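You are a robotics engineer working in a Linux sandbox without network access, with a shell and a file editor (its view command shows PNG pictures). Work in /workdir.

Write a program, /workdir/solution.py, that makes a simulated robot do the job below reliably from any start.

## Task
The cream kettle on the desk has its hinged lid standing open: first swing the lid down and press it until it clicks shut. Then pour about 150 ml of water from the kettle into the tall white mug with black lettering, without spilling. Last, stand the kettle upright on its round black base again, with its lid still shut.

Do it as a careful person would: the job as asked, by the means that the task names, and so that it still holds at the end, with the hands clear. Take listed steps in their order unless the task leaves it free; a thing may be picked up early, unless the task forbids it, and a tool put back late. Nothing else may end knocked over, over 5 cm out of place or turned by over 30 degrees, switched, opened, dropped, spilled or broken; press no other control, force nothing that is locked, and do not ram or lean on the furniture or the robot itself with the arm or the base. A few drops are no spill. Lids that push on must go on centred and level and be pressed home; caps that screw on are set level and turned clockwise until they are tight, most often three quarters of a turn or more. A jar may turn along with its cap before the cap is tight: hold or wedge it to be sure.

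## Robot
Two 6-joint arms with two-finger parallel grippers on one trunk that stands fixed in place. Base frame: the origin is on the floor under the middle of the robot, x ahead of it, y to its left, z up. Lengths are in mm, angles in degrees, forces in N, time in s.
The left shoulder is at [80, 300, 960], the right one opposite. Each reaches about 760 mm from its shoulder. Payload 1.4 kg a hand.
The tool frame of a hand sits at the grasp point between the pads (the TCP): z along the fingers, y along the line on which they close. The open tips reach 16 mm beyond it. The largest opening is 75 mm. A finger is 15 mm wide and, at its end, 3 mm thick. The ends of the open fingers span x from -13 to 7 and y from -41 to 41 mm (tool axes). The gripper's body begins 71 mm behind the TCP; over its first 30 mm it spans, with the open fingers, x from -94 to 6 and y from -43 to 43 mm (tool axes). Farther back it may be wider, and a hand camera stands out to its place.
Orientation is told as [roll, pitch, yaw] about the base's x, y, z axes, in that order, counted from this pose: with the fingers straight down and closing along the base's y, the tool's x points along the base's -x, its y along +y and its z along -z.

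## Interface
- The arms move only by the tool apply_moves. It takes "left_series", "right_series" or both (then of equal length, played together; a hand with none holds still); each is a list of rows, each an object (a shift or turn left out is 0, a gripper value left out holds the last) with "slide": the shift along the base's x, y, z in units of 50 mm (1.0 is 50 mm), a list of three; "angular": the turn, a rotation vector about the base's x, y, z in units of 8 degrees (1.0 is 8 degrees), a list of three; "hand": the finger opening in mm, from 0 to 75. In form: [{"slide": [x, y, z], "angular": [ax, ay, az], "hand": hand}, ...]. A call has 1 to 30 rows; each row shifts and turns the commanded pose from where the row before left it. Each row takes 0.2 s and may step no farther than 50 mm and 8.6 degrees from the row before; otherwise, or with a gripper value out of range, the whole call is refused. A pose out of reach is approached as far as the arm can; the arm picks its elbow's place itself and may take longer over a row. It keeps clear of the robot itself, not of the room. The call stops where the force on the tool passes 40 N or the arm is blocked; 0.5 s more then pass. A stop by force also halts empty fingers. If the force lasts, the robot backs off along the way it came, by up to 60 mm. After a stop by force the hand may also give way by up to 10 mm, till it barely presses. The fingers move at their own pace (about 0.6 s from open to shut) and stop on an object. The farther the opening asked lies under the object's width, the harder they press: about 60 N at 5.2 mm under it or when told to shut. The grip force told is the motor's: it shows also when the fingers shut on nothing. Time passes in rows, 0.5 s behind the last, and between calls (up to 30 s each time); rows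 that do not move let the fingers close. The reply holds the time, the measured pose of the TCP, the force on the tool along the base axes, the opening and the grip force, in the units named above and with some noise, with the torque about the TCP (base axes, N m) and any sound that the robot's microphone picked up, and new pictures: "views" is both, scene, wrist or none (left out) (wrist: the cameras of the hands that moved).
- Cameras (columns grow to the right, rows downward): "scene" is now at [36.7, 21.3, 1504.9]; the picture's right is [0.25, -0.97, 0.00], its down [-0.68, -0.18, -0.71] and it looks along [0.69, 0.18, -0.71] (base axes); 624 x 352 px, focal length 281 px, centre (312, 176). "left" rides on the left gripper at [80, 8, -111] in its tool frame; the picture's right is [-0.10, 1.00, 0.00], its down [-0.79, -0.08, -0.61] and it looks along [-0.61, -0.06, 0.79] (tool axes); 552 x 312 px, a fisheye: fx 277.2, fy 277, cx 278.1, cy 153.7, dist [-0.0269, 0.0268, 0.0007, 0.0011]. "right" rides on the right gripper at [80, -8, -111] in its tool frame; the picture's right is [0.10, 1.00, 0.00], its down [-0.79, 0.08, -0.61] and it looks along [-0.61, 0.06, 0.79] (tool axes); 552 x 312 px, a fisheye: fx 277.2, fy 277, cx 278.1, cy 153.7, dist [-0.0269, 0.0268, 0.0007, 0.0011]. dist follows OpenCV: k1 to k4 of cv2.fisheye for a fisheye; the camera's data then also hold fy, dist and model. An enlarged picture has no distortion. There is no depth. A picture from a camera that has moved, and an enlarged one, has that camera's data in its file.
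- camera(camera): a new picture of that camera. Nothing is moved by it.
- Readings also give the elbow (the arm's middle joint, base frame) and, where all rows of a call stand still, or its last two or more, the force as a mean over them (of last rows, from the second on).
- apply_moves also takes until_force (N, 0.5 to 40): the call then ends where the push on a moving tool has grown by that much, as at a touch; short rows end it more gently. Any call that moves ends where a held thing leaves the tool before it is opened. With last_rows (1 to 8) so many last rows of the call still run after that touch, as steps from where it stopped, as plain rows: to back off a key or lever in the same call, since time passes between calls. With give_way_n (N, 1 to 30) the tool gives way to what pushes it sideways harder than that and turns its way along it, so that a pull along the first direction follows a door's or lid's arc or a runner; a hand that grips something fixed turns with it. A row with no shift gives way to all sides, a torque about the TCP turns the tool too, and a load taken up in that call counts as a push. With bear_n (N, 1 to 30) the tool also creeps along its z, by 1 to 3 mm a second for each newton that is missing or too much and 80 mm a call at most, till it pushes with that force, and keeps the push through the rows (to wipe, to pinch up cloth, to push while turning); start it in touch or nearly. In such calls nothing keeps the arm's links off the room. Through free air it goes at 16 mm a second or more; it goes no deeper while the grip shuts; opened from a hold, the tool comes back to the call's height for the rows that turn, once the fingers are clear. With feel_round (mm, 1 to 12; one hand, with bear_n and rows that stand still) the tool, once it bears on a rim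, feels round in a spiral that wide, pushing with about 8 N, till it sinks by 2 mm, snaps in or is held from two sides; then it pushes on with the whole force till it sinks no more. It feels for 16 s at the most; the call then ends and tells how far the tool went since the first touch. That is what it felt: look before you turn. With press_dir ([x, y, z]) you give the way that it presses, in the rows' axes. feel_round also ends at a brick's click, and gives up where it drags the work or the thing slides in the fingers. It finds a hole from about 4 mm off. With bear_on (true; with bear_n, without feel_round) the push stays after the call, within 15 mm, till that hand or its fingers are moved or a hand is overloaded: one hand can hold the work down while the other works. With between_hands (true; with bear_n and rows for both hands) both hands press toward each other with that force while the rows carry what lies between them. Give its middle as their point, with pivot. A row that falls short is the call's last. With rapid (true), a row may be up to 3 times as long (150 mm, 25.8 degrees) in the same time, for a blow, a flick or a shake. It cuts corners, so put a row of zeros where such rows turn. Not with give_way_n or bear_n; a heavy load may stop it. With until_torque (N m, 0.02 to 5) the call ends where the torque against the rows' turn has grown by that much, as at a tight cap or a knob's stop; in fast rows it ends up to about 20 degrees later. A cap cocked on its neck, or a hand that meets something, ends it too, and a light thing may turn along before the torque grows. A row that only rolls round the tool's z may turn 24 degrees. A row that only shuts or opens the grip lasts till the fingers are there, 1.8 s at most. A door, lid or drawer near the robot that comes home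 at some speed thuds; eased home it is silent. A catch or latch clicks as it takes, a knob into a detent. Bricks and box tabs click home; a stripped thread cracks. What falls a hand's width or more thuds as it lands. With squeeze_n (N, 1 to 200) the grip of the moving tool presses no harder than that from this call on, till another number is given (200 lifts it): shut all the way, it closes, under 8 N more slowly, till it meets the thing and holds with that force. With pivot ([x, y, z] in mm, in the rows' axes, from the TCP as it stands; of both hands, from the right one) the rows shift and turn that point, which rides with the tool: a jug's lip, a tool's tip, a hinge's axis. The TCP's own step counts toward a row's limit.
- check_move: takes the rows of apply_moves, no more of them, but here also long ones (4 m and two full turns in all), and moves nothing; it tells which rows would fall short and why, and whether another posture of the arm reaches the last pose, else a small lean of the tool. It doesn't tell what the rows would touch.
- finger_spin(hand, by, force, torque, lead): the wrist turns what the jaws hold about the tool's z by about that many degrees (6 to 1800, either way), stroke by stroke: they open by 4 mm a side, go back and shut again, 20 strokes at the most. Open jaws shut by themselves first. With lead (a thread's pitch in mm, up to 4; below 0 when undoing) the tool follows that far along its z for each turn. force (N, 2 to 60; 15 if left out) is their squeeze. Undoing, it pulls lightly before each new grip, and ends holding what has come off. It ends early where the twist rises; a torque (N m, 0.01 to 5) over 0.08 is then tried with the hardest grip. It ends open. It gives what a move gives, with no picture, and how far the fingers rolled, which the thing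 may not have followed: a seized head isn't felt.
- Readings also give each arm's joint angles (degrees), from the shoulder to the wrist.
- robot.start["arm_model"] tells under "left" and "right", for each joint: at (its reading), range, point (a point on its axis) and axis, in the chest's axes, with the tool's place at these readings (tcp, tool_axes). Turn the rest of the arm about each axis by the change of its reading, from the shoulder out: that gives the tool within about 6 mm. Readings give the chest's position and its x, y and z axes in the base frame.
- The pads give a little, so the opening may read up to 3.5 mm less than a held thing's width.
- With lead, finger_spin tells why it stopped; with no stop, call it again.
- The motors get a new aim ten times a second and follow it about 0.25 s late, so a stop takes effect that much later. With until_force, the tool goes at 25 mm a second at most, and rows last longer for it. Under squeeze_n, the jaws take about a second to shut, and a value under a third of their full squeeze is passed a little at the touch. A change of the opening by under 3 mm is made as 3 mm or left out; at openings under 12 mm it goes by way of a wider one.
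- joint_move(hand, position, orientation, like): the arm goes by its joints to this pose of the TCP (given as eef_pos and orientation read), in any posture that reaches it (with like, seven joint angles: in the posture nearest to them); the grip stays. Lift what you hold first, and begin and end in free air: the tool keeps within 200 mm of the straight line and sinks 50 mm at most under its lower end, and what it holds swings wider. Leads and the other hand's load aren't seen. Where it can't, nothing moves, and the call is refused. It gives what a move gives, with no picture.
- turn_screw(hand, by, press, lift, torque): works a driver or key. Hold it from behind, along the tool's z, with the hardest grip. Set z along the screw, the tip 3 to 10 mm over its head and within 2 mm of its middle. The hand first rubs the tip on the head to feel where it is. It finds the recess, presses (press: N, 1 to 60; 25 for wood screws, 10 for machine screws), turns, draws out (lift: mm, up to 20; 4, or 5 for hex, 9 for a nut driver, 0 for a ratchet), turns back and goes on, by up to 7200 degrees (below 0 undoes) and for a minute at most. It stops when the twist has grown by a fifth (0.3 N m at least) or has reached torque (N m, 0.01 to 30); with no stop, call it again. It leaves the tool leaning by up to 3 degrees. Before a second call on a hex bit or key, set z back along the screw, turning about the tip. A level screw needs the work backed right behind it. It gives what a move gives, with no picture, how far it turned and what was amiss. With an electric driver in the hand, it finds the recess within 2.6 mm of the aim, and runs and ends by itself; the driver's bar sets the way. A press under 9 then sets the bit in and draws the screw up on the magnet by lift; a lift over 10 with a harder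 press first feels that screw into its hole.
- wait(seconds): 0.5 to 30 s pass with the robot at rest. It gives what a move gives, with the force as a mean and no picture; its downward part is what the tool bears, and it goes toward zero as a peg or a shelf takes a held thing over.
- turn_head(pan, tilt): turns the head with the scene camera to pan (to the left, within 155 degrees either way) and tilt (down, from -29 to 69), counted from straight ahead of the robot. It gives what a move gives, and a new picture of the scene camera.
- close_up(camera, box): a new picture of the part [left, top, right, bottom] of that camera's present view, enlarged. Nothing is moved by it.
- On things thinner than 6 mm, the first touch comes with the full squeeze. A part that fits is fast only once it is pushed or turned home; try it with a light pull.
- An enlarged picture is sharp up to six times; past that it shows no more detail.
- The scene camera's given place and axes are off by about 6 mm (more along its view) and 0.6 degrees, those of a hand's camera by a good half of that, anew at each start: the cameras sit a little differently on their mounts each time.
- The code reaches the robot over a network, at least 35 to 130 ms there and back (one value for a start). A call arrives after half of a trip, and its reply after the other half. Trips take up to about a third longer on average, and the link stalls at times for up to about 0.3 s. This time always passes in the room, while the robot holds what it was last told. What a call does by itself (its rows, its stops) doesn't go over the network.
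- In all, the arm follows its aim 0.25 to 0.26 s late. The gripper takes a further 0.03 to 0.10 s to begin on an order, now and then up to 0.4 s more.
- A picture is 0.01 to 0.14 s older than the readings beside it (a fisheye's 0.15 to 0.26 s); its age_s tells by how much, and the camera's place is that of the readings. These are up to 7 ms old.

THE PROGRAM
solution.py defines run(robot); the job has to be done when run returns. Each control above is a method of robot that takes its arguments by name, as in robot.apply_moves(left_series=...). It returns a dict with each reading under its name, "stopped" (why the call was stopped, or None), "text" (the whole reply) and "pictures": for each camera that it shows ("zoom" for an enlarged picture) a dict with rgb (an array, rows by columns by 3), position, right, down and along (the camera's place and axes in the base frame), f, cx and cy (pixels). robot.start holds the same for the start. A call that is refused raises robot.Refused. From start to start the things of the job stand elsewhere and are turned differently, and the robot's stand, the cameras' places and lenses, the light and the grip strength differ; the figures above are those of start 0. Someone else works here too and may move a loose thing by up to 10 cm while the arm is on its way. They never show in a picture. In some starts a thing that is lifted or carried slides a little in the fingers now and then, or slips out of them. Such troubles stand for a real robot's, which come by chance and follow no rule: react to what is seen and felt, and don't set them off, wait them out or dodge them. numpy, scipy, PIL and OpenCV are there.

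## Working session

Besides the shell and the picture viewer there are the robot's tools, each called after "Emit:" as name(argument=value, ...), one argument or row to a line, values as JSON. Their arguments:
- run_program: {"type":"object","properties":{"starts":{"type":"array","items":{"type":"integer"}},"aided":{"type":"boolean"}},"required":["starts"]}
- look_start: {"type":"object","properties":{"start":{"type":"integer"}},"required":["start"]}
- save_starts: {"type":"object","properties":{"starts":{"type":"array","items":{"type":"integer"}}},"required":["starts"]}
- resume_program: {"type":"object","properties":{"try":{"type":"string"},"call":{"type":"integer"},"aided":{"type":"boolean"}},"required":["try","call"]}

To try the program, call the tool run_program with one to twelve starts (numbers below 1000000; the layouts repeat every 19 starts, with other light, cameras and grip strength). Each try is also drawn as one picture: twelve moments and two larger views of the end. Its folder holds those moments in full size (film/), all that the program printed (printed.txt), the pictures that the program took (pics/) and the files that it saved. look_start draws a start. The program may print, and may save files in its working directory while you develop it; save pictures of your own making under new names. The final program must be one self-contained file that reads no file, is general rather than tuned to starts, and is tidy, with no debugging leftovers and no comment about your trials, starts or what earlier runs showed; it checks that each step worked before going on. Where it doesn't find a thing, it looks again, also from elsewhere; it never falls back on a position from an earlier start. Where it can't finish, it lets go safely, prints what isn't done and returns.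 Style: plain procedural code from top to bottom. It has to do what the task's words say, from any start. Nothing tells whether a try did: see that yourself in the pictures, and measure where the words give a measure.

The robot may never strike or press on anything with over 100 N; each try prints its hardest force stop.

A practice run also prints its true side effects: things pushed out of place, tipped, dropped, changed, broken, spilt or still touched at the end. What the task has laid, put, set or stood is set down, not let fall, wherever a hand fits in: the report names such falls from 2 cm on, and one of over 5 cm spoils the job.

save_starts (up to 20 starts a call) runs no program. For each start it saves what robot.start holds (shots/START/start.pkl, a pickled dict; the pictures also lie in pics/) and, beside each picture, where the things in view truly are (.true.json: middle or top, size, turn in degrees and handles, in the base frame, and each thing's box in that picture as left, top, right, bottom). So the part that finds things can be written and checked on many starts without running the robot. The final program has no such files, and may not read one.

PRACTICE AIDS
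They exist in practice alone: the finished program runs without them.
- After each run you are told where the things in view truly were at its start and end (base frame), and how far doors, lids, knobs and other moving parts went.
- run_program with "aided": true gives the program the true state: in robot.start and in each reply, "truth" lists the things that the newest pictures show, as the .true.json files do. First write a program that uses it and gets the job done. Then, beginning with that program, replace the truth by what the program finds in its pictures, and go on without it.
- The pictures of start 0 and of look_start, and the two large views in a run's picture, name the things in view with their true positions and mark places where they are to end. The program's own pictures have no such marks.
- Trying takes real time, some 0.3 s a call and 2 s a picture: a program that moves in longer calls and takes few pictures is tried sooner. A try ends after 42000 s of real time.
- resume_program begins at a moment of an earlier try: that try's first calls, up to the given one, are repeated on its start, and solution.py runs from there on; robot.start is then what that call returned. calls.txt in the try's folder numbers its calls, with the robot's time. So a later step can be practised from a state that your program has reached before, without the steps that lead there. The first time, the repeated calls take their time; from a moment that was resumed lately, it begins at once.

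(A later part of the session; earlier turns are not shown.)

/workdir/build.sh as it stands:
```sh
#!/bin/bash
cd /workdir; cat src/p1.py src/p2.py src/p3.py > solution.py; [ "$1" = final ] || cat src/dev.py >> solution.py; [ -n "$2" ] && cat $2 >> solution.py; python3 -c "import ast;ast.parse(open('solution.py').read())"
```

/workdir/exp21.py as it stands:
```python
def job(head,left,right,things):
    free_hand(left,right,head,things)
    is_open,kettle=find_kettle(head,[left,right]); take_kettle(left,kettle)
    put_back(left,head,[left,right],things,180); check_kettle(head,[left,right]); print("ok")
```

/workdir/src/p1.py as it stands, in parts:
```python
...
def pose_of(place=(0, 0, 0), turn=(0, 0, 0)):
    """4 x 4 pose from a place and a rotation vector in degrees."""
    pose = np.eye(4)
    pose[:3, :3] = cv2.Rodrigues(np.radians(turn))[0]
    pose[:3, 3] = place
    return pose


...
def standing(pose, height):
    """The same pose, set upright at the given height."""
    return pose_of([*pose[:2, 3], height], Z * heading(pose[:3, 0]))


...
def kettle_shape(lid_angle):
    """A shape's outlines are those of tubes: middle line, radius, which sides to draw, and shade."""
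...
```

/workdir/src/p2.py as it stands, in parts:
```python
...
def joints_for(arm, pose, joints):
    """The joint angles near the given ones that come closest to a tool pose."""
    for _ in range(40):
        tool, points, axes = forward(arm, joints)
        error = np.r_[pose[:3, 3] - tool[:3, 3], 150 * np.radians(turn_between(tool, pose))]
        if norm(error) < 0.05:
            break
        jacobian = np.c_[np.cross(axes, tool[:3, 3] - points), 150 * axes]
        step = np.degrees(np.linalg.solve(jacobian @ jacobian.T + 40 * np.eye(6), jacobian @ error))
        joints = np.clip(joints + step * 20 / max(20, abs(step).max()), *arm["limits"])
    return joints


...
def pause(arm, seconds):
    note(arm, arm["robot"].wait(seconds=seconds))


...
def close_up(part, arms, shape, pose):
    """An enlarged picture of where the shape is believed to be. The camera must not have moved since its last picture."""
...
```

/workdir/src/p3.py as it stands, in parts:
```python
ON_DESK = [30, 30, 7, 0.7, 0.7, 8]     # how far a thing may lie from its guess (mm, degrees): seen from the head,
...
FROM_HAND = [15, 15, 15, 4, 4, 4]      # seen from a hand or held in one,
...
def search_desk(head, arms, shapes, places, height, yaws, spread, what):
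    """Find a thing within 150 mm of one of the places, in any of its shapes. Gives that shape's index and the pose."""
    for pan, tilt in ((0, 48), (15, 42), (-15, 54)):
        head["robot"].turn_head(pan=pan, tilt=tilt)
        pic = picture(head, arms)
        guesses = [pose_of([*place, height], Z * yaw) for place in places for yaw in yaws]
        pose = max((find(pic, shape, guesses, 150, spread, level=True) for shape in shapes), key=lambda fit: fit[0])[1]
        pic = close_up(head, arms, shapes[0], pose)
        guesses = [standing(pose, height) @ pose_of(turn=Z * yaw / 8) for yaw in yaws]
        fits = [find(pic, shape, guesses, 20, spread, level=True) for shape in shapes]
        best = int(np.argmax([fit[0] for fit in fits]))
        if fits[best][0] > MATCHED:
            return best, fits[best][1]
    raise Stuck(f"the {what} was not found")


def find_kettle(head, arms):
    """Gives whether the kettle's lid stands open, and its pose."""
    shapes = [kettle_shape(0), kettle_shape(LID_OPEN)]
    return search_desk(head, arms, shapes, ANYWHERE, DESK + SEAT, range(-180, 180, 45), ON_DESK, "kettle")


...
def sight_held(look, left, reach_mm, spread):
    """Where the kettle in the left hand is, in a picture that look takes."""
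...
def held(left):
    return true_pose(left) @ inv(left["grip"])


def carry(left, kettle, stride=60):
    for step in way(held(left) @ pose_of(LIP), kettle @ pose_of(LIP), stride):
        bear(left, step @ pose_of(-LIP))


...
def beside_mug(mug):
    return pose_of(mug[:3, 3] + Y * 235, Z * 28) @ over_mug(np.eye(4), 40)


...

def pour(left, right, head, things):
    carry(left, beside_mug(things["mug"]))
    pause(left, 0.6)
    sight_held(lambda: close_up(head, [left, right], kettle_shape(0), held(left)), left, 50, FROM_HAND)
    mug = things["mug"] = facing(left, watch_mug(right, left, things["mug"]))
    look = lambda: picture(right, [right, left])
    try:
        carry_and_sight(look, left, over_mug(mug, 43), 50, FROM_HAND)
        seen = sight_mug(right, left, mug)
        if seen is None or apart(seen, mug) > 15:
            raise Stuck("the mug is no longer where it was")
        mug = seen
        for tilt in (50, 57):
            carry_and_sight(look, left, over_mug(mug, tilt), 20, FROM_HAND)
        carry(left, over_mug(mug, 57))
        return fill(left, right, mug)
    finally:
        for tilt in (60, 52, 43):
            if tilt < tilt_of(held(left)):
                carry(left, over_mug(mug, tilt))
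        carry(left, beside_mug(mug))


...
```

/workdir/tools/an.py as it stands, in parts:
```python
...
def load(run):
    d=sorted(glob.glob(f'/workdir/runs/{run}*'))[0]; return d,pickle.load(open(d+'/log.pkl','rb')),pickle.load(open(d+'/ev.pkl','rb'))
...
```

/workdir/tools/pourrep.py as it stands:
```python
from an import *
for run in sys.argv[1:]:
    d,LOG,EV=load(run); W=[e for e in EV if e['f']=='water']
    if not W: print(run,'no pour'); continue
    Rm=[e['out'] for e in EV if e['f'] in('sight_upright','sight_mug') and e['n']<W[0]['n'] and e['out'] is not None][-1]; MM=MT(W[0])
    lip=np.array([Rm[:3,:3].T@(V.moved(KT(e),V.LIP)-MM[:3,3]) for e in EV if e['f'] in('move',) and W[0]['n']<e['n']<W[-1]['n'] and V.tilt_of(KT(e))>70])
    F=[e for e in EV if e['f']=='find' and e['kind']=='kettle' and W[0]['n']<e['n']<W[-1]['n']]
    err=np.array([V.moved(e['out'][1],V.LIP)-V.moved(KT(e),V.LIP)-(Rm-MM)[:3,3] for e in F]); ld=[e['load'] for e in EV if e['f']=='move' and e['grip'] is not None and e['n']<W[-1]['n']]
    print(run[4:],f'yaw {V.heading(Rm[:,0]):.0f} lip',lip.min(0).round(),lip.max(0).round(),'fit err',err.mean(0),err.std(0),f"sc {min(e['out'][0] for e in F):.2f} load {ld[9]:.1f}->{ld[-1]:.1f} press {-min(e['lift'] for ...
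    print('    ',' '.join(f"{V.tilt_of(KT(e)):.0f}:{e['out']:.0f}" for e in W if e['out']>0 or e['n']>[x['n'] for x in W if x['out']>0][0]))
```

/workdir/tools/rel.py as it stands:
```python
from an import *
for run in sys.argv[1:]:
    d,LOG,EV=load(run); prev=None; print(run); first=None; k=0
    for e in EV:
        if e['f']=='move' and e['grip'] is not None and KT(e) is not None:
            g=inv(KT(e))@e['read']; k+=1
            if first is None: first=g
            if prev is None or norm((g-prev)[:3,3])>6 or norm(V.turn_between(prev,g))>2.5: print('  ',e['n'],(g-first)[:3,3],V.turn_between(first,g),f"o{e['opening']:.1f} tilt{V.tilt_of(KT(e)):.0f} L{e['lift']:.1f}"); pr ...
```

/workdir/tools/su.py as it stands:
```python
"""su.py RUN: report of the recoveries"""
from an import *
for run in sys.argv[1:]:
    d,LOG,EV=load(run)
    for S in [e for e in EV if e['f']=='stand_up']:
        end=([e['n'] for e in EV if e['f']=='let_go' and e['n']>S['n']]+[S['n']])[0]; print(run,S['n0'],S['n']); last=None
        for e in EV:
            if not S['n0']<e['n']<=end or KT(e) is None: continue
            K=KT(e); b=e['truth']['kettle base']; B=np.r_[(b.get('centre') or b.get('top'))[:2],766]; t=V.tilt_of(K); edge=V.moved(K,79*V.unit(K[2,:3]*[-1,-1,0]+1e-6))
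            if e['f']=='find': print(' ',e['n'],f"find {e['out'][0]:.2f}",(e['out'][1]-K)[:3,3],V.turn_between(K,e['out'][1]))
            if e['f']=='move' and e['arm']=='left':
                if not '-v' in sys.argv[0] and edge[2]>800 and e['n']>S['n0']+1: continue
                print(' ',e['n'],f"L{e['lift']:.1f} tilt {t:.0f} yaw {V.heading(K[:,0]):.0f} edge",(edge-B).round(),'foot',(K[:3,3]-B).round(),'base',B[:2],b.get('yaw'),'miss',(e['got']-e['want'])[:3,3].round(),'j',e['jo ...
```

View /workdir/runs/039_start8/film.png

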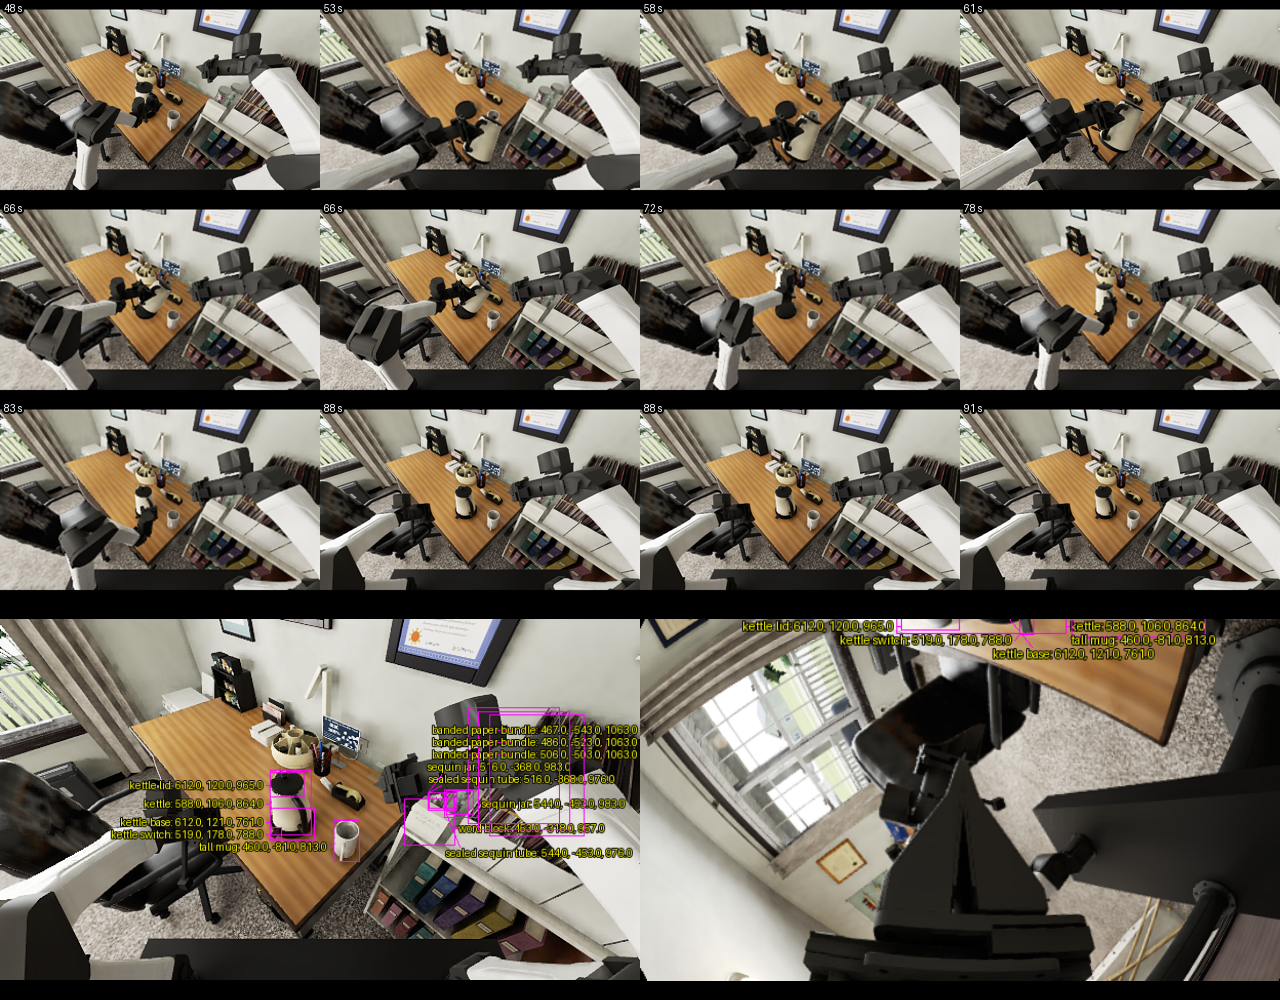

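```bash
cd /workdir; cp -r src src_039; python3 - <<'E'
import re
p=open('src/p2.py').read()
p=p.replace('''    for _ in range(40):
        tool, points, axes''','''    for _ in range(60):
        tool, points, axes''')
p=p.replace('''        step = np.degrees(np.linalg.solve(jacobian @ jacobian.T + 40 * np.eye(6), jacobian @ error))
        joints = np.clip(joints + step * 20 / max(20, abs(step).max()), *arm["limits"])
''','''        jacobian[np.where(jacobian @ error < 0, *(joints == arm["limits"]))] = 0
        step = np.linalg.solve(jacobian @ jacobian.T + (40 + 150 * norm(error)) * np.eye(6), jacobian @ error)
        joints = np.clip(joints + np.degrees(step), *arm["limits"])
''')
open('src/p2.py','w').write(p)
p=open('src/p3.py').read()
p=p.replace('''for place in places for yaw in yaws]
        pose = max''','''for place in places for yaw in yaws[::4]]
        pose = max''')
p=p.replace('''guesses = [standing(pose, height) @ pose_of(turn=Z * yaw / 8) for yaw in yaws]''','''guesses = [pose_of([*pose[:2, 3], height], Z * yaw) for yaw in yaws]''')
p=p.replace('''range(-180, 180, 45), ON_DESK''','''range(-180, 180, 10), ON_DESK''')
open('src/p3.py','w').write(p)
E
cd tools; python3 dry.py; python3 dry.py 62 45 10
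```

```text
parked [395.5 301.3 944.7] [ 0.7 -0.2 -0.7]
start-shelf [(-3, 'park', 18), (2, 'park', 16), (41, 'park', 2)]
-ik [(-20, 'park', 16), (0, 'back', 0), (0, 'back', 1)]
right-kettle [(181, 'park', 16), (246, 'park', 7), (246, 'park', 8)]
arms [(126, 'pour', 1), (132, 'pour', 12), (132, 'pour', 13)]
right-mug [(24, 'park', 16), (143, 'park', 10), (147, 'park', 8)]
desk [(18, 'take', 1), (18, 'take', 2), (18, 'take', 4)]
trunk [(156, 'pour', 16), (163, 'pour', 8), (164, 'pour', 9)]
right-shelf [(8, 'park', 16), (11, 'park', 18), (32, 'p3', 12)]
j1 [(54, 'pour', 5), (57, 'pour', 1), (60, 'pour', 12)]
j2 [(22, 'pour', 5), (25, 'pour', 1), (25, 'pour', 8)]
j3 [(1, 'back', 6), (1, 'back', 12), (1, 'back', 13)]
j4 [(14, 'pour', 17), (16, 'pour', 5), (16, 'pour', 16)]
j5 [(26, 'pour', 4), (26, 'pour', 6), (26, 'pour', 9)]
left-kettle [(10, 'take', 16), (12, 'take', 18), (15, 'take', 0)]
left-mug [(13, 'take', 17), (17, 'take', 5), (34, 'take', 6)]
cmd-right [(49, 'pour', 1), (51, 'pour', 12), (53, 'pour', 10)]
kettle-mug [(10, 'pour', 4), (10, 'pour', 5), (10, 'pour', 13)]
kettle-desk [(60, 'pour', 0), (60, 'pour', 1), (60, 'pour', 2)]
kettle-right [(144, 'pour', 12), (145, 'pour', 13), (146, 'pour', 1)]
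kettle-shelf [(28, 'pour', 12), (31, 'pour', 10), (36, 'pour', 13)]
0 16 2; 1 16 1; 2 16 1; 3 16 2; 4 16 1; 5 16 2; 6 16 1; 7 16 2; 8 16 2; 9 16 1; 10 16 2; 11 16 1; 12 16 1; 13 16 1; 14 16 1; 15 16 2; 16 16 4; 17 16 2; 18 16 2; kettle-mug [(14, 'repour', 5), (25, 'repour', 17), (32, 'repour', 9)]
kettle-desk [(99, 'stand', 0), (99, 'stand', 1), (99, 'stand', 2)]
kettle-right [(192, 'stand', 0), (192, 'stand', 3), (192, 'stand', 5)]
kettle-shelf [(164, 'repour', 12), (171, 'repour', 13), (186, 'repour', 10)]
arms [(96, 'letgo', 1), (96, 'letgo', 2), (96, 'letgo', 4)]
right-mug [(307, 'stand', 16), (309, 'stand', 8), (311, 'stand', 5)]
desk [(18, 'retake', 1), (18, 'retake', 2), (18, 'retake', 4)]
trunk [(160, 'repour', 16), (169, 'repour', 9), (170, 'repour', 8)]
right-shelf [(19, 'stand', 18), (32, 'retake', 12), (35, 'retake', 13)]
-ik [(-19, 'stand', 11), (-2, 'stand', 1), (-2, 'stand', 2)]
j1 [(46, 'stand', 11), (53, 'stand', 1), (53, 'stand', 2)]
j2 [(7, 'stand', 1), (7, 'stand', 2), (7, 'stand', 4)]
j3 [(5, 'retake', 0), (5, 'retake', 3), (5, 'retake', 5)]
j4 [(12, 'retake', 18), (15, 'retake', 16), (16, 'retake', 6)]
j5 [(27, 'retake', 18), (34, 'retake', 16), (37, 'retake', 12)]
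cmd-right [(136, 'stand', 1), (136, 'stand', 2), (136, 'stand', 4)]
left-mug [(16, 'stand', 5), (32, 'stand', 17), (68, 'letgo', 6)]
left-kettle [(8, 'letgo', 16), (10, 'letgo', 18), (11, 'letgo', 0)]
right-kettle [(364, 'retake', 17), (369, 'retake', 5), (373, 'retake', 2)]
```

```bash
cd /workdir/tools; ls; python3 mkres.py 035_start8 58 ../exp21.py
```

```text
an.py
back.py
blk.py
cal.py
data.py
dry.py
geo.py
kin.py
lib0.py
lib1.py
mkres.py
obs.py
pourrep.py
pr.sh
rel.py
search.py
sheet.py
slip.py
stiff.py
su.py
t1.py
t10.py
t11.py
t12.py
t13.py
t14.py
t15.py
t16.py
t17.py
t18.py
t19.py
t2.py
t20.py
t3.py
t4.py
t5.py
t6.py
t7.py
t8.py
t9.py
w.py
```

Emit:
resume_program(
  try="035_start8",
  call=58,
  aided=true,
)

```text
start 8: the program ran to its end; ended at 137 s after 93 calls; force stops 0; side effects: none; picture: runs/040_start8/film.png
truly, at the start (base frame, mm): kettle lid middle [578.0, 82.0, 1022.0], turned to 81.7 degrees (shut 0.0, open 82.0); kettle middle [593.0, 98.0, 864.0], turned -135.0 degrees; tall mug middle [462.0, -81.0, 813.0], turned 163.0 degrees; word block middle [453.0, -318.0, 957.0], turned -135.0 degrees; kettle switch middle [508.0, 149.0, 788.0], turned to 0.0 degrees (shut 0.0, open 14.0); sequin jar middle [516.0, -368.0, 983.0], turned -135.0 degrees; sealed sequin tube middle [516.0, -368.0, 976.0], turned -135.0 degrees; sequin jar lid middle [516.0, -368.0, 1062.0], turned -135.0 degrees; kettle base middle [615.0, 120.0, 761.0], turned -135.0 degrees; sequin jar middle [544.0, -453.0, 983.0], turned -135.0 degrees; sealed sequin tube middle [544.0, -453.0, 976.0], turned -135.0 degrees; desk top right drawer middle [566.0, 125.0, 636.0], slid to 0.0 (shut 0.0, open 330.0); sequin jar lid middle [544.0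, -453.0, 1062.0], turned -135.0 degrees; paper holder middle [477.0, -534.0, 1025.0], turned -135.0 degrees; banded paper bundle middle [506.0, -503.0, 1063.0], turned -135.0 degrees; banded paper bundle middle [486.0, -523.0, 1063.0], turned -135.0 degrees
truly, at the end (base frame, mm): kettle lid middle [612.0, 117.0, 965.0], turned to -0.0 degrees (shut 0.0, open 82.0); kettle middle [592.0, 98.0, 864.0], turned -134.0 degrees; tall mug middle [457.0, -81.0, 813.0], turned 171.0 degrees; kettle switch middle [506.0, 147.0, 788.0], turned to 0.0 degrees (shut 0.0, open 14.0); sequin jar lid middle [516.0, -368.0, 1062.0], turned -135.0 degrees; word block middle [453.0, -318.0, 957.0], turned -135.0 degrees; kettle base middle [614.0, 120.0, 761.0], turned -137.0 degrees; sealed sequin tube middle [516.0, -368.0, 976.0], turned -135.0 degrees; sequin jar middle [516.0, -368.0, 983.0], turned -135.0 degrees; sequin jar lid middle [544.0, -453.0, 1062.0], turned -135.0 degrees; banded paper bundle middle [506.0, -503.0, 1063.0], turned -135.0 degrees; sealed sequin tube middle [544.0, -453.0, 976.0], turned -135.0 degrees; sequin jar middle [544.0, -453.0, 983.0], turned -135.0 degrees; banded paper bundle middle [486.0, -523.0, 1063.0], turned -135.0 degrees; banded paper bundle middle [467.0, -543.0, 1063.0], turned -135.0 degrees
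truly, parts that move: kettle lid turns from 0 (shut) to 82 (open) degrees: 81.7 at the start, -0 to 81.7 on the way, -0 at the end; kettle switch turns from 0 (shut) to 14 (open) degrees: 0 at the start, 0 to 0 on the way, 0 at the end; desk top right drawer slides from 0 (shut) to 330 (open) mm: 0 at the start, 0 to 0 on the way, 0 at the end
ok
```

```bash
cd /workdir/tools; python3 - <<'E'
from an import *
d,LOG,EV=load('040_start8'); last=None
for e in EV:
    m=e['truth'].get('tall mug')
    if m:
        c=(m['centre'],m['yaw'])
        if c!=last: print(e['n'],e['f'],c, (e['got'][:3,3],e['got'][:3,2]) if e['f']=='move' else '')
        last=c
E
python3 an.py 040_start8 f | cut -c1-220; cat su.py | head -0; sed -i "s/b=e\['truth'\]\['kettle base'\]/b=e['truth'].get('kettle base') or [x['truth']['kettle base'] for x in EV if 'kettle base' in x['truth']][0]/" su.py; python3 su.py 040_start8 | cut -c1-200
```

```text
4 move ([457.0, -81.0, 813.0], 171.0) (array([ 266.5,    8.8, 1057.1]), array([ 0.4, -0.9, -0.1]))
13 - 66.2 kettle 0 f=220 sc=0.67 cpu=0.31 vs guess [  13.9 -127.3  -19.7] [  55.7   23.3 -106.9] vs truth [-13.7  -2.1  -2. ] [1.3 1.8 2. ]
14 - 66.2 kettle 0 f=877 sc=0.62 cpu=0.44 vs guess [  13.3 -130.3  -16.9] [  57.8   19.1 -107.8] vs truth [-14.3  -5.1   0.9] [-0.3 -0.6 -0.6]
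37 find 87.5 kettle 0 f=220 sc=0.62 cpu=1.04 vs guess [154.7 361.9  -2.2] [-0.1 -0.  -0.6] vs truth [-13.4  -5.2  -2.5] [ -0.4   0.2 148.8]
37 find 87.5 kettle 82.0 f=220 sc=0.61 cpu=0.99 vs guess [152.5 361.5   2.1] [   0.    -0.3 -149.4] vs truth [-15.6  -5.6   1.9] [-0.3  0.2  0.1]
38 find 87.5 kettle 0 f=1008 sc=0.67 cpu=0.32 vs guess [-1.2 -1.2  1.7] [   0.7   -0.5 -149.4] vs truth [-14.5  -6.6   1.5] [-0.2 -0.3  0. ]
38 find 87.5 kettle 82.0 f=1008 sc=0.54 cpu=0.29 vs guess [-0.9 -1.   1.4] [   0.6   -0.6 -149.4] vs truth [-14.2  -6.5   1.2] [-0.3 -0.3  0. ]
43 take 94.7 kettle 0 f=277 sc=0.64 cpu=0.35 vs guess [11.1  5.2 34.3] [-2.2  0.5  2.4] vs truth [-3.4 -1.4  5.7] [-2.4  0.1  2.4]
47 take 98.4 kettle 0 f=277 sc=0.58 cpu=0.13 vs guess [ 0.6 -5.2  9.2] [-3.2 -1.  -2.6] vs truth [ -5.1 -13.4   4.4] [-3.5 -1.3 -2.5]
62 put_ 111.1 base None f=220 sc=0.65 cpu=0.08 vs guess [ 4.2 -0.5 -0.1] [-0.   0.1  0. ] vs truth [-7.6 -6.8 -0.1] [-0.   0.1  0. ]
63 put_ 111.1 base None f=1663 sc=0.62 cpu=0.06 vs guess [-2.6 -0.6  0.1] [0. 0. 0.] vs truth [-10.2  -7.4   0.1] [0. 0. 0.]
69 put_ 116.0 kettle 0 f=927 sc=0.59 cpu=0.09 vs guess [-12.2  -8.1 -12.9] [2.4 2.3 1.8] vs truth [-12.   -6.3  -1.3] [-0.7 -1.   0.9]
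72 put_ 118.1 kettle 0 f=965 sc=0.59 cpu=0.09 vs guess [ 1.5  1.1 -0.8] [ 1.5  1.  -0.1] vs truth [-10.5  -6.5  -0.5] [-0.4 -1.6  0.7]
75 put_ 120.3 kettle 0 f=986 sc=0.61 cpu=0.08 vs guess [-0.2  1.6  0.1] [-0.1  0.4  0.1] vs truth [-11.8  -6.6  -0.3] [-0.4 -1.2  0.8]
82 put_ 125.6 kettle 0 f=1009 sc=0.59 cpu=0.07 vs guess [0.7 0.9 8.1] [ 0.1 -1.4  0.1] vs truth [-12.4  -7.    0.5] [-0.3 -1.2  0.6]
91 find 133.8 kettle 0 f=220 sc=0.62 cpu=1.20 vs guess [152.2 367.6  -3.5] [ 0.  -0.1  0.5] vs truth [-11.7  -2.6  -3.5] [ -0.2  -0.  134. ]
91 find 133.8 kettle 82.0 f=220 sc=0.57 cpu=1.07 vs guess [152.8 368.1  -3.7] [   0.    -0.4 -131.4] vs truth [-11.1  -2.1  -3.7] [-0.2 -0.1  2.1]
92 find 133.8 kettle 0 f=1008 sc=0.69 cpu=0.29 vs guess [-2.6 -4.   1.1] [   0.6   -0.3 -133.3] vs truth [-14.1  -6.5   1. ] [ 0.  -0.5  0.2]
92 find 133.8 kettle 82.0 f=1008 sc=0.50 cpu=0.28 vs guess [-1.7 -3.9  0.3] [   0.1   -0.  -133.5] vs truth [-13.2  -6.4   0.3] [ 0.1 -0.   0. ]
93 - 133.8 base None f=1002 sc=0.50 cpu=0.05 vs guess [ 3.4 -2.3  0.2] [-0.  0. -0.] vs truth [-9.6 -8.7  1.3] [-0.3 -0.5 46.7]
040_start8 3 28
  4 L10.3 tilt 53 yaw -40 edge [-337. -105.   53.] foot [-377.  -78.  116.] base [614. 120.] -137.0 miss [ 2.  1. -1.] j [-39.  61.  40.]
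  13 find 0.67 [-18.7  -1.3   0.5] [1.3 1.8 2. ]
  14 find 0.62 [-12.7  -5.3   0.2] [-0.3 -0.6 -0.6]
  20 L9.3 tilt 45 yaw 39 edge [60. -7. 20.] foot [ 4. -7. 76.] base [614. 120.] -137.0 miss [ 1. -2. -2.] j [-33. 118.   6.]
  21 L9.0 tilt 45 yaw 38 edge [56. -8.  4.] foot [ 0. -8. 60.] base [614. 120.] -137.0 miss [-1. -1.  3.] j [-36. 117.   7.]
  22 L5.4 tilt 46 yaw 39 edge [53. -7. -4.] foot [-2. -6. 53.] base [614. 120.] -137.0 miss [-1.  0.  2.] j [-37. 117.   7.]
  23 L1.8 tilt 40 yaw 35 edge [54. -6. -3.] foot [-7. -4. 47.] base [614. 120.] -137.0 miss [ 3. -1.  7.] j [-45. 119.   6.]
  24 L0.0 tilt 32 yaw 32 edge [54. -7. -3.] foot [-13.  -4.  40.] base [614. 120.] -137.0 miss [ 2. -3. 12.] j [-51. 121.   6.]
  25 L0.0 tilt 25 yaw 31 edge [53. -8. -3.] foot [-18.  -4.  31.] base [614. 120.] -137.0 miss [ 3. -3. 18.] j [-58. 123.   6.]
  26 L0.0 tilt 18 yaw 30 edge [ 54. -11.  -2.] foot [-21.  -5.  23.] base [614. 120.] -137.0 miss [ 2. -7. 23.] j [-65. 124.   6.]
  27 L0.0 tilt 2 yaw 30 edge [ 77. -27.  -0.] foot [ 2. -2.  3.] base [614. 120.] -137.0 miss [-0. -4.  7.] j [-71. 126.   7.]
  28 L0.0 tilt 2 yaw 30 edge [ 77. -27.  -0.] foot [ 2. -2.  3.] base [614. 120.] -137.0 miss [ 0. -4.  7.] j [-71. 126.   7.]
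  29 L0.0 tilt 2 yaw 30 edge [ 77. -27.  -0.] foot [ 2. -2.  3.] base [614. 120.] -137.0 miss [-0. -0.  0.] j [-71. 126.   7.]
  31 L0.0 tilt 0 yaw 31 edge [-74. -11.  -0.] foot [ 4. -3.  0.] base [614. 120.] -137.0 miss [ 4. -1. 10.] j [-66. 128.   9.]
  32 L0.0 tilt 0 yaw 31 edge [-74. -11.  -0.] foot [ 4. -3.  0.] base [614. 120.] -137.0 miss [ 4. -1. 10.] j [-58. 129.  12.]
  33 L0.0 tilt 0 yaw 31 edge [-74. -11.  -0.] foot [ 4. -3.  0.] base [614. 120.] -137.0 miss [ 4. -2. 10.] j [-48. 130.  16.]
  34 L0.0 tilt 0 yaw 31 edge [-74. -11.  -0.] foot [ 4. -3.  0.] base [614. 120.] -137.0 miss [ 5. -4. 14.] j [  0. 130.  29.]
```

```bash
cd /workdir; python3 - <<'E'
p=open('src/p3.py').read()
p=p.replace('''    carry(left, beside_mug(things["mug"]))
    pause(left, 0.6)
    sight_held(lambda: close_up(head, [left, right], kettle_shape(0), held(left)), left, 50, FROM_HAND)
''','''    check_held(left, right, head)
    carry(left, beside_mug(things["mug"]))
    check_held(left, right, head)
''')
p=p.replace('''def pour(left, right, head, things):''','''def check_held(left, right, head):
    """The head must see the kettle about where the left hand should be holding it."""
    pause(left, 0.6)
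    sight_held(lambda: close_up(head, [left, right], kettle_shape(0), held(left)), left, 50, FROM_HAND)


def pour(left, right, head, things):''')
open('src/p3.py','w').write(p)
E
./build.sh
```

```text
(no output)
```

Emit:
run_program(
  starts=[13,14,15,17],
  aided=true,
)

```text
start 13: the program ran to its end; ended at 156 s after 212 calls; force stops 0; side effects: none; picture: runs/041_start13/film.png
truly, at the start (base frame, mm): kettle lid middle [613.0, 118.0, 1022.0], turned to 81.7 degrees (shut 0.0, open 82.0); kettle middle [628.0, 133.0, 864.0], turned -135.0 degrees; tall mug middle [580.0, -138.0, 813.0], turned 176.0 degrees; kettle switch middle [543.0, 185.0, 788.0], turned to 0.0 degrees (shut 0.0, open 14.0); word block middle [488.0, -283.0, 957.0], turned -135.0 degrees; sequin jar middle [552.0, -332.0, 983.0], turned -135.0 degrees; sealed sequin tube middle [552.0, -332.0, 976.0], turned -135.0 degrees; kettle base middle [651.0, 156.0, 761.0], turned -135.0 degrees; sequin jar lid middle [552.0, -332.0, 1062.0], turned -135.0 degrees; sequin jar middle [580.0, -417.0, 983.0], turned -135.0 degrees; sealed sequin tube middle [580.0, -417.0, 976.0], turned -135.0 degrees; desk top right drawer middle [601.0, 160.0, 636.0], slid to 0.0 (shut 0.0, open 330.0); paper holder middle [513.0, -499.0, 1025.0], turned -135.0 degrees; banded paper bundle middle [522.0, -488.0, 1063.0], turned -135.0 degrees; banded paper bundle middle [542.0, -468.0, 1063.0], turned -135.0 degrees; sequin jar lid middle [580.0, -417.0, 1062.0], turned -135.0 degrees
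truly, at the end (base frame, mm): kettle lid middle [650.0, 155.0, 965.0], turned to -0.0 degrees (shut 0.0, open 82.0); kettle middle [629.0, 135.0, 864.0], turned -135.0 degrees; tall mug middle [580.0, -138.0, 813.0], turned 176.0 degrees; kettle base top [650.0, 155.0, 767.0], turned -15.0 degrees; kettle switch middle [544.0, 187.0, 788.0], turned to 0.0 degrees (shut 0.0, open 14.0); sequin jar lid middle [552.0, -332.0, 1062.0], turned -135.0 degrees; sequin jar lid middle [580.0, -417.0, 1062.0], turned -135.0 degrees; sealed sequin tube middle [552.0, -332.0, 976.0], turned -135.0 degrees; sequin jar middle [552.0, -332.0, 983.0], turned -135.0 degrees; banded paper bundle middle [542.0, -468.0, 1063.0], turned -135.0 degrees; word block middle [488.0, -283.0, 957.0], turned -135.0 degrees; blue-bordered plaque middle [918.0, -338.0, 1375.0], turned -135.0 degrees; kettle base middle [650.0, 155.0, 761.0], turned -135.0 degrees; banded paper bundle middle [522.0, -488.0, 1063.0], turned -135.0 degrees; sealed sequin tube middle [580.0, -417.0, 976.0], turned -135.0 degrees; sequin jar middle [580.0, -417.0, 983.0], turned -135.0 degrees
truly, parts that move: kettle lid turns from 0 (shut) to 82 (open) degrees: 81.7 at the start, -0 to 81.7 on the way, -0 at the end; kettle switch turns from 0 (shut) to 14 (open) degrees: 0 at the start, 0 to 0 on the way, 0 at the end; desk top right drawer slides from 0 (shut) to 330 (open) mm: 0 at the start, 0 to 0 on the way, 0 at the end
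A move was refused: it found no way there; nothing moved.
The mug holds about 158 ml.

start 14: the program ran to its end; ended at 132 s after 188 calls; force stops 0; side effects: none; picture: runs/041_start14/film.png
truly, at the start (base frame, mm): kettle lid middle [613.0, 118.0, 1022.0], turned to 81.7 degrees (shut 0.0, open 82.0); kettle middle [628.0, 133.0, 864.0], turned -135.0 degrees; tall mug middle [514.0, -98.0, 813.0], turned 145.0 degrees; word block middle [488.0, -283.0, 957.0], turned -135.0 degrees; kettle switch middle [543.0, 185.0, 788.0], turned to 0.0 degrees (shut 0.0, open 14.0); sequin jar middle [552.0, -332.0, 983.0], turned -135.0 degrees; sealed sequin tube middle [552.0, -332.0, 976.0], turned -135.0 degrees; kettle base middle [651.0, 156.0, 761.0], turned -135.0 degrees; sequin jar lid middle [552.0, -332.0, 1062.0], turned -135.0 degrees; sequin jar middle [580.0, -417.0, 983.0], turned -135.0 degrees; sealed sequin tube middle [580.0, -417.0, 976.0], turned -135.0 degrees; desk top right drawer middle [601.0, 160.0, 636.0], slid to 0.0 (shut 0.0, open 330.0); paper holder middle [513.0, -499.0, 1025.0], turned -135.0 degrees; banded paper bundle middle [542.0, -468.0, 1063.0], turned -135.0 degrees; banded paper bundle middle [522.0, -488.0, 1063.0], turned -135.0 degrees; sequin jar lid middle [580.0, -417.0, 1062.0], turned -135.0 degrees
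truly, at the end (base frame, mm): kettle lid middle [649.0, 153.0, 965.0], turned to -0.0 degrees (shut 0.0, open 82.0); kettle middle [629.0, 134.0, 864.0], turned -136.0 degrees; tall mug middle [514.0, -98.0, 813.0], turned 145.0 degrees; kettle base top [651.0, 156.0, 767.0], turned -15.0 degrees; sequin jar lid middle [552.0, -332.0, 1062.0], turned -135.0 degrees; kettle switch middle [545.0, 186.0, 788.0], turned to 0.0 degrees (shut 0.0, open 14.0); sequin jar lid middle [580.0, -417.0, 1062.0], turned -135.0 degrees; sealed sequin tube middle [552.0, -332.0, 976.0], turned -135.0 degrees; sequin jar middle [552.0, -332.0, 983.0], turned -135.0 degrees; word block middle [488.0, -283.0, 957.0], turned -135.0 degrees; banded paper bundle middle [542.0, -468.0, 1063.0], turned -135.0 degrees; sealed sequin tube middle [580.0, -417.0, 976.0], turned -135.0 degrees; sequin jar middle [580.0, -417.0, 983.0], turned -135.0 degrees; banded paper bundle middle [522.0, -488.0, 1063.0], turned -135.0 degrees; kettle base middle [651.0, 156.0, 761.0], turned -135.0 degrees; banded paper bundle middle [502.0, -508.0, 1063.0], turned -135.0 degrees
truly, parts that move: kettle lid turns from 0 (shut) to 82 (open) degrees: 81.7 at the start, -0 to 81.7 on the way, -0 at the end; kettle switch turns from 0 (shut) to 14 (open) degrees: 0 at the start, 0 to 0 on the way, 0 at the end; desk top right drawer slides from 0 (shut) to 330 (open) mm: 0 at the start, 0 to 0 on the way, 0 at the end
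The mug holds about 153 ml.

start 15: the program ran to its end; ended at 146 s after 209 calls; force stops 0; side effects: none; picture: runs/041_start15/film.png
truly, at the start (base frame, mm): kettle lid middle [578.0, 82.0, 1022.0], turned to 81.7 degrees (shut 0.0, open 82.0); kettle middle [593.0, 98.0, 864.0], turned -135.0 degrees; tall mug middle [531.0, -134.0, 813.0], turned 134.0 degrees; word block middle [453.0, -318.0, 957.0], turned -135.0 degrees; kettle switch middle [508.0, 149.0, 788.0], turned to 0.0 degrees (shut 0.0, open 14.0); sequin jar middle [516.0, -368.0, 983.0], turned -135.0 degrees; sealed sequin tube middle [516.0, -368.0, 976.0], turned -135.0 degrees; sequin jar lid middle [516.0, -368.0, 1062.0], turned -135.0 degrees; kettle base middle [615.0, 120.0, 761.0], turned -135.0 degrees; sequin jar middle [544.0, -453.0, 983.0], turned -135.0 degrees; sealed sequin tube middle [544.0, -453.0, 976.0], turned -135.0 degrees; desk top right drawer middle [566.0, 125.0, 636.0], slid to 0.0 (shut 0.0, open 330.0); sequin jar lid middle [544.0, -453.0, 1062.0], turned -135.0 degrees; paper holder middle [477.0, -534.0, 1025.0], turned -135.0 degrees; banded paper bundle middle [506.0, -503.0, 1063.0], turned -135.0 degrees; banded paper bundle middle [486.0, -523.0, 1063.0], turned -135.0 degrees
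truly, at the end (base frame, mm): kettle lid middle [616.0, 117.0, 965.0], turned to -0.0 degrees (shut 0.0, open 82.0); kettle middle [596.0, 98.0, 864.0], turned -136.0 degrees; tall mug middle [531.0, -134.0, 813.0], turned 134.0 degrees; kettle base top [615.0, 120.0, 767.0], turned -15.0 degrees; sequin jar lid middle [516.0, -368.0, 1062.0], turned -135.0 degrees; kettle switch middle [511.0, 150.0, 788.0], turned to 0.0 degrees (shut 0.0, open 14.0); sequin jar lid middle [544.0, -453.0, 1062.0], turned -135.0 degrees; sealed sequin tube middle [516.0, -368.0, 976.0], turned -135.0 degrees; sequin jar middle [516.0, -368.0, 983.0], turned -135.0 degrees; word block middle [453.0, -318.0, 957.0], turned -135.0 degrees; banded paper bundle middle [506.0, -503.0, 1063.0], turned -135.0 degrees; kettle base middle [615.0, 120.0, 761.0], turned -135.0 degrees; sealed sequin tube middle [544.0, -453.0, 976.0], turned -135.0 degrees; sequin jar middle [544.0, -453.0, 983.0], turned -135.0 degrees; banded paper bundle middle [486.0, -523.0, 1063.0], turned -135.0 degrees; banded paper bundle middle [467.0, -543.0, 1063.0], turned -135.0 degrees
truly, parts that move: kettle lid turns from 0 (shut) to 82 (open) degrees: 81.7 at the start, -0 to 81.7 on the way, -0 at the end; kettle switch turns from 0 (shut) to 14 (open) degrees: 0 at the start, 0 to 0 on the way, 0 at the end; desk top right drawer slides from 0 (shut) to 330 (open) mm: 0 at the start, 0 to 0 on the way, 0 at the end
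The mug holds about 145 ml.

start 17: the program ran to its end; ended at 134 s after 195 calls; force stops 0; side effects: none; picture: runs/041_start17/film.png
truly, at the start (base frame, mm): kettle lid middle [578.0, 82.0, 1022.0], turned to 81.7 degrees (shut 0.0, open 82.0); kettle middle [593.0, 98.0, 864.0], turned -135.0 degrees; tall mug middle [487.0, -45.0, 813.0], turned 133.0 degrees; word block middle [453.0, -318.0, 957.0], turned -135.0 degrees; kettle switch middle [508.0, 149.0, 788.0], turned to 0.0 degrees (shut 0.0, open 14.0); sequin jar middle [516.0, -368.0, 983.0], turned -135.0 degrees; sealed sequin tube middle [516.0, -368.0, 976.0], turned -135.0 degrees; sequin jar lid middle [516.0, -368.0, 1062.0], turned -135.0 degrees; kettle base middle [615.0, 120.0, 761.0], turned -135.0 degrees; sequin jar middle [544.0, -453.0, 983.0], turned -135.0 degrees; sealed sequin tube middle [544.0, -453.0, 976.0], turned -135.0 degrees; desk top right drawer middle [566.0, 125.0, 636.0], slid to 0.0 (shut 0.0, open 330.0); sequin jar lid middle [544.0, -453.0, 1062.0], turned -135.0 degrees; paper holder middle [477.0, -534.0, 1025.0], turned -135.0 degrees; banded paper bundle middle [506.0, -503.0, 1063.0], turned -135.0 degrees; banded paper bundle middle [486.0, -523.0, 1063.0], turned -135.0 degrees
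truly, at the end (base frame, mm): kettle lid middle [617.0, 117.0, 965.0], turned to -0.0 degrees (shut 0.0, open 82.0); kettle middle [596.0, 98.0, 864.0], turned -135.0 degrees; tall mug middle [487.0, -45.0, 813.0], turned 133.0 degrees; kettle switch middle [511.0, 148.0, 788.0], turned to 0.0 degrees (shut 0.0, open 14.0); sequin jar lid middle [516.0, -368.0, 1062.0], turned -135.0 degrees; kettle base middle [615.0, 120.0, 761.0], turned -135.0 degrees; word block middle [453.0, -318.0, 957.0], turned -135.0 degrees; sealed sequin tube middle [516.0, -368.0, 976.0], turned -135.0 degrees; sequin jar middle [516.0, -368.0, 983.0], turned -135.0 degrees; sequin jar lid middle [544.0, -453.0, 1062.0], turned -135.0 degrees; banded paper bundle middle [506.0, -503.0, 1063.0], turned -135.0 degrees; sealed sequin tube middle [544.0, -453.0, 976.0], turned -135.0 degrees; sequin jar middle [544.0, -453.0, 983.0], turned -135.0 degrees; banded paper bundle middle [486.0, -523.0, 1063.0], turned -135.0 degrees
truly, parts that move: kettle lid turns from 0 (shut) to 82 (open) degrees: 81.7 at the start, -0 to 81.7 on the way, -0 at the end; kettle switch turns from 0 (shut) to 14 (open) degrees: 0 at the start, 0 to 0 on the way, 0 at the end; desk top right drawer slides from 0 (shut) to 330 (open) mm: 0 at the start, 0 to 0 on the way, 0 at the end
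The mug holds about 155 ml.
```

```bash
cd /workdir/tools; python3 - <<'E'
from an import *
d,LOG,EV=load('041_start13')
for e in EV:
    if e['f']=='refused':
        print(e['n'],e['kw'],e['text'])
        for l in LOG[e['n']-3:e['n']+8]: print(l['call'],l['kw'].get('hand'), l.get('left_joint angles'), l.get('right_joint angles'), l.get('right_eef_pos'))
E
python3 pourrep.py 041_start13 041_start14 041_start15 041_start17 | cut -c1-250; python3 rel.py 041_start13 041_start14 041_start15 041_start17 | cut -c1-250
```

```text
10 {'hand': 'right', 'position': [626.389583573591, -216.41215346307473, 1235.5122447408721], 'orientation': [-68.62756093669255, -4.826017780601328, 138.1031914278281], 'like': [-0.7512262045989848, 42.8372032165144, 0.0, 13.770808008316866, 65.02114012595857, 43.82883557489179, -108.78287737971857]} it found no way there; nothing moved
turn_head None [0.0, 26.7, 0.0, 93.3, 59.6, 89.7, -0.2] [22.2, -11.9, 0.0, 84.8, 58.2, 60.3, -90.0] [379.7, -121.8, 1189.2]
camera None None None None
close_up None None None None
wait None [0.0, 26.7, 0.0, 93.3, 59.6, 89.7, -0.2] [22.2, -11.9, 0.0, 84.8, 58.2, 60.3, -90.0] [379.7, -121.8, 1189.2]
joint_move left [0.0, 26.7, 0.0, 93.3, 59.6, 89.7, -0.2] [22.2, -11.9, 0.0, 84.8, 58.2, 60.3, -90.0] [379.7, -121.9, 1189.2]
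apply_moves None [0.0, 26.7, 0.0, 93.3, 59.6, 89.7, -0.2] [22.2, -11.9, 0.0, 84.8, 58.2, 60.3, -90.0] [379.7, -121.9, 1189.2]
joint_move left [0.1, 28.5, 0.0, 83.7, 71.3, 89.7, -0.2] [22.2, -11.9, 0.0, 84.8, 58.2, 60.3, -90.0] [379.7, -121.9, 1189.2]
joint_move left [0.0, 31.8, 0.0, 72.9, 82.6, 89.7, -0.2] [22.2, -11.9, 0.0, 84.8, 58.2, 60.3, -90.0] [379.8, -121.9, 1189.2]
joint_move left [0.1, 31.8, 0.0, 67.7, 87.7, 89.7, -0.2] [22.2, -11.9, 0.0, 84.8, 58.2, 60.3, -90.0] [379.8, -121.9, 1189.2]
joint_move left [-0.1, 15.9, 0.0, 66.5, 87.8, 89.6, -0.2] [22.2, -11.9, 0.0, 84.8, 58.2, 60.3, -90.0] [379.7, -121.7, 1189.2]
joint_move left [-9.8, -9.4, 0.0, 129.4, 20.5, 70.3, -0.1] [22.2, -11.9, 0.0, 84.8, 58.2, 60.3, -90.0] [379.7, -121.8, 1189.2]
start13 yaw -6 lip [-15.  -2. 154.] [ -6.   6. 173.] fit err [ 0.8 -0.2 -5.1] [0.7 0.7 1.8] sc 0.53 load 12.3->9.3 press -0
     81:35 81:54 81:70 82:94 81:96 82:105 82:123 82:121 83:133 83:125 84:149 74:158
start14 yaw -8 lip [-14.  -5. 157.] [ -8.   4. 169.] fit err [ 0.8  0.4 -6.3] [0.8 0.6 1.1] sc 0.52 load 11.6->7.4 press 9
     82:35 83:78 82:84 83:92 84:113 84:115 85:143 76:153
start15 yaw -8 lip [-16.  -6. 150.] [ -5.   4. 176.] fit err [ 1.   2.9 -7.5] [0.5 1.5 0.8] sc 0.50 load 12.2->10.1 press 12
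     81:35 80:46 81:58 81:64 82:76 81:105 81:96 83:133 82:125 83:117 83:151 76:137 82:141 82:147 73:145
start17 yaw -8 lip [-14.  -4. 160.] [ -9.   5. 168.] fit err [-0.   0.3 -7.1] [0.7 0.8 1.3] sc 0.51 load 12.3->8.1 press -0
     81:37 80:48 80:64 80:68 81:98 81:86 82:111 82:127 82:133 83:141 83:139 83:162 76:155
041_start13
   60 [0. 0. 0.] [0. 0. 0.] o20.2 tilt1 L5.5
   63 [ 2.1 -0.6  5.8] [-0.6 -0.5  0.4] o20.2 tilt3 L11.5
   71 [-4.8  0.8  1.7] [ 0.1 -0.2 -1.2] o20.2 tilt29 L12.5
   81 [-9.9 -0.1 -2.6] [ 1.1 -0.8 -2.1] o20.2 tilt41 L11.7
   95 [-10.8   2.4  -8.3] [ 2.  -1.3 -1.9] o20.2 tilt59 L11.0
   119 [-12.6   4.6 -13.6] [ 2.8 -0.6 -2.2] o20.2 tilt75 L11.1
   165 [-11.7   0.1  -7. ] [ 1.9 -0.9 -2.1] o20.2 tilt51 L9.4
   170 [-7.2  0.6 -1.8] [ 0.7 -0.1 -1.5] o20.2 tilt38 L10.5
   175 [-1.2  1.1 -3.1] [ 1.1 -1.7 -0.5] o20.2 tilt11 L10.7
   181 [3.6 3.9 0.5] [ 0.7 -2.   0.2] o20.2 tilt2 L10.6
   198 [ 0.4  0.6 -3.5] [0.8 0.6 0.1] o20.2 tilt1 L0.0
041_start14
   49 [0. 0. 0.] [0. 0. 0.] o20.1 tilt2 L5.5
   59 [-7.  -2.5 -5.5] [ 0.6 -1.  -0.8] o20.1 tilt29 L11.9
   67 [ -9.5  -4.5 -11.5] [ 1.5 -1.1 -1.7] o20.1 tilt38 L11.6
   75 [ -6.2  -7.1 -17.8] [ 3.  -2.  -0.8] o20.1 tilt49 L10.1
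   95 [ -5.4  -4.9 -24. ] [ 3.8 -1.6 -1. ] o20.1 tilt67 L9.0
   119 [ -2.4  -4.1 -29.6] [ 4.5 -1.5 -0.2] o20.1 tilt82 L8.2
   143 [ -6.9  -6.4 -21.5] [ 3.5 -1.5 -1.1] o20.1 tilt61 L7.4
   145 [ -7.1  -9.3 -16.1] [ 2.8 -1.9 -0.9] o20.1 tilt44 L7.9
   149 [-10.8  -3.5 -13.4] [ 2.  -0.7 -1.7] o20.1 tilt40 L9.4
   152 [-5.4 -1.8 -7.1] [ 1.5 -1.3 -0.9] o20.1 tilt21 L9.8
   155 [ 0.5  0.1 -0.6] [ 0.9 -2.1  0.1] o20.1 tilt1 L9.9
   175 [ 1.8  1.5 -3.3] [0.2 0.5 0.4] o20.1 tilt1 L0.0
041_start15
   51 [0. 0. 0.] [0. 0. 0.] o19.7 tilt1 L5.5
   59 [6.2 2.1 7. ] [-1.   0.3  0.5] o19.7 tilt9 L12.1
   62 [ 4.5  3.4 13.2] [-1.5  0.4  0.6] o19.7 tilt38 L12.1
   72 [ 1.9 10.2 16. ] [-1.9  0.4  0.1] o19.7 tilt40 L12.0
   94 [-3.2 11.7 19.1] [-1.8  0.9 -0.1] o19.7 tilt65 L11.2
   167 [ 2.4  9.5 15.9] [-1.8  0.8  0.1] o19.7 tilt43 L9.7
   170 [ 2.8  0.6 14.9] [-3.6  0.7 -0.2] o19.6 tilt41 L10.4
   173 [ 1.7 -2.3  8.6] [-3.5  0.4 -1.1] o19.4 tilt21 L10.6
   196 [ 0.3 -2.8  1.1] [-2.7  0.5 -1. ] o19.4 tilt1 L0.0
041_start17
   45 [0. 0. 0.] [0. 0. 0.] o20.1 tilt1 L5.5
   54 [-0.6 -1.6  4.4] [-4.2 -0.8 -1. ] o19.7 tilt21 L12.5
   64 [-4.6 -2.4 -0.8] [-3.3 -1.3 -1.8] o19.7 tilt40 L12.1
   94 [-5.5 -0.5 -6.7] [-2.  -1.2 -1.9] o19.7 tilt69 L11.2
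   151 [-6.7 -6.2 -4.7] [-6.3 -1.4 -3. ] o19.4 tilt61 L8.1
   156 [-4.2 -5.8  1.1] [-8.  -0.6 -4.3] o19.4 tilt41 L9.7
   166 [ 3.5 -5.3  4.6] [-8.6 -1.  -3. ] o19.4 tilt9 L10.1
   172 [ 1.1 -7.1  9. ] [-11.2  -1.   -5.3] o19.4 tilt5 L10.6
   182 [-2.  -7.9  2.9] [-10.8   0.2  -6.4] o19.0 tilt1 L0.0
```

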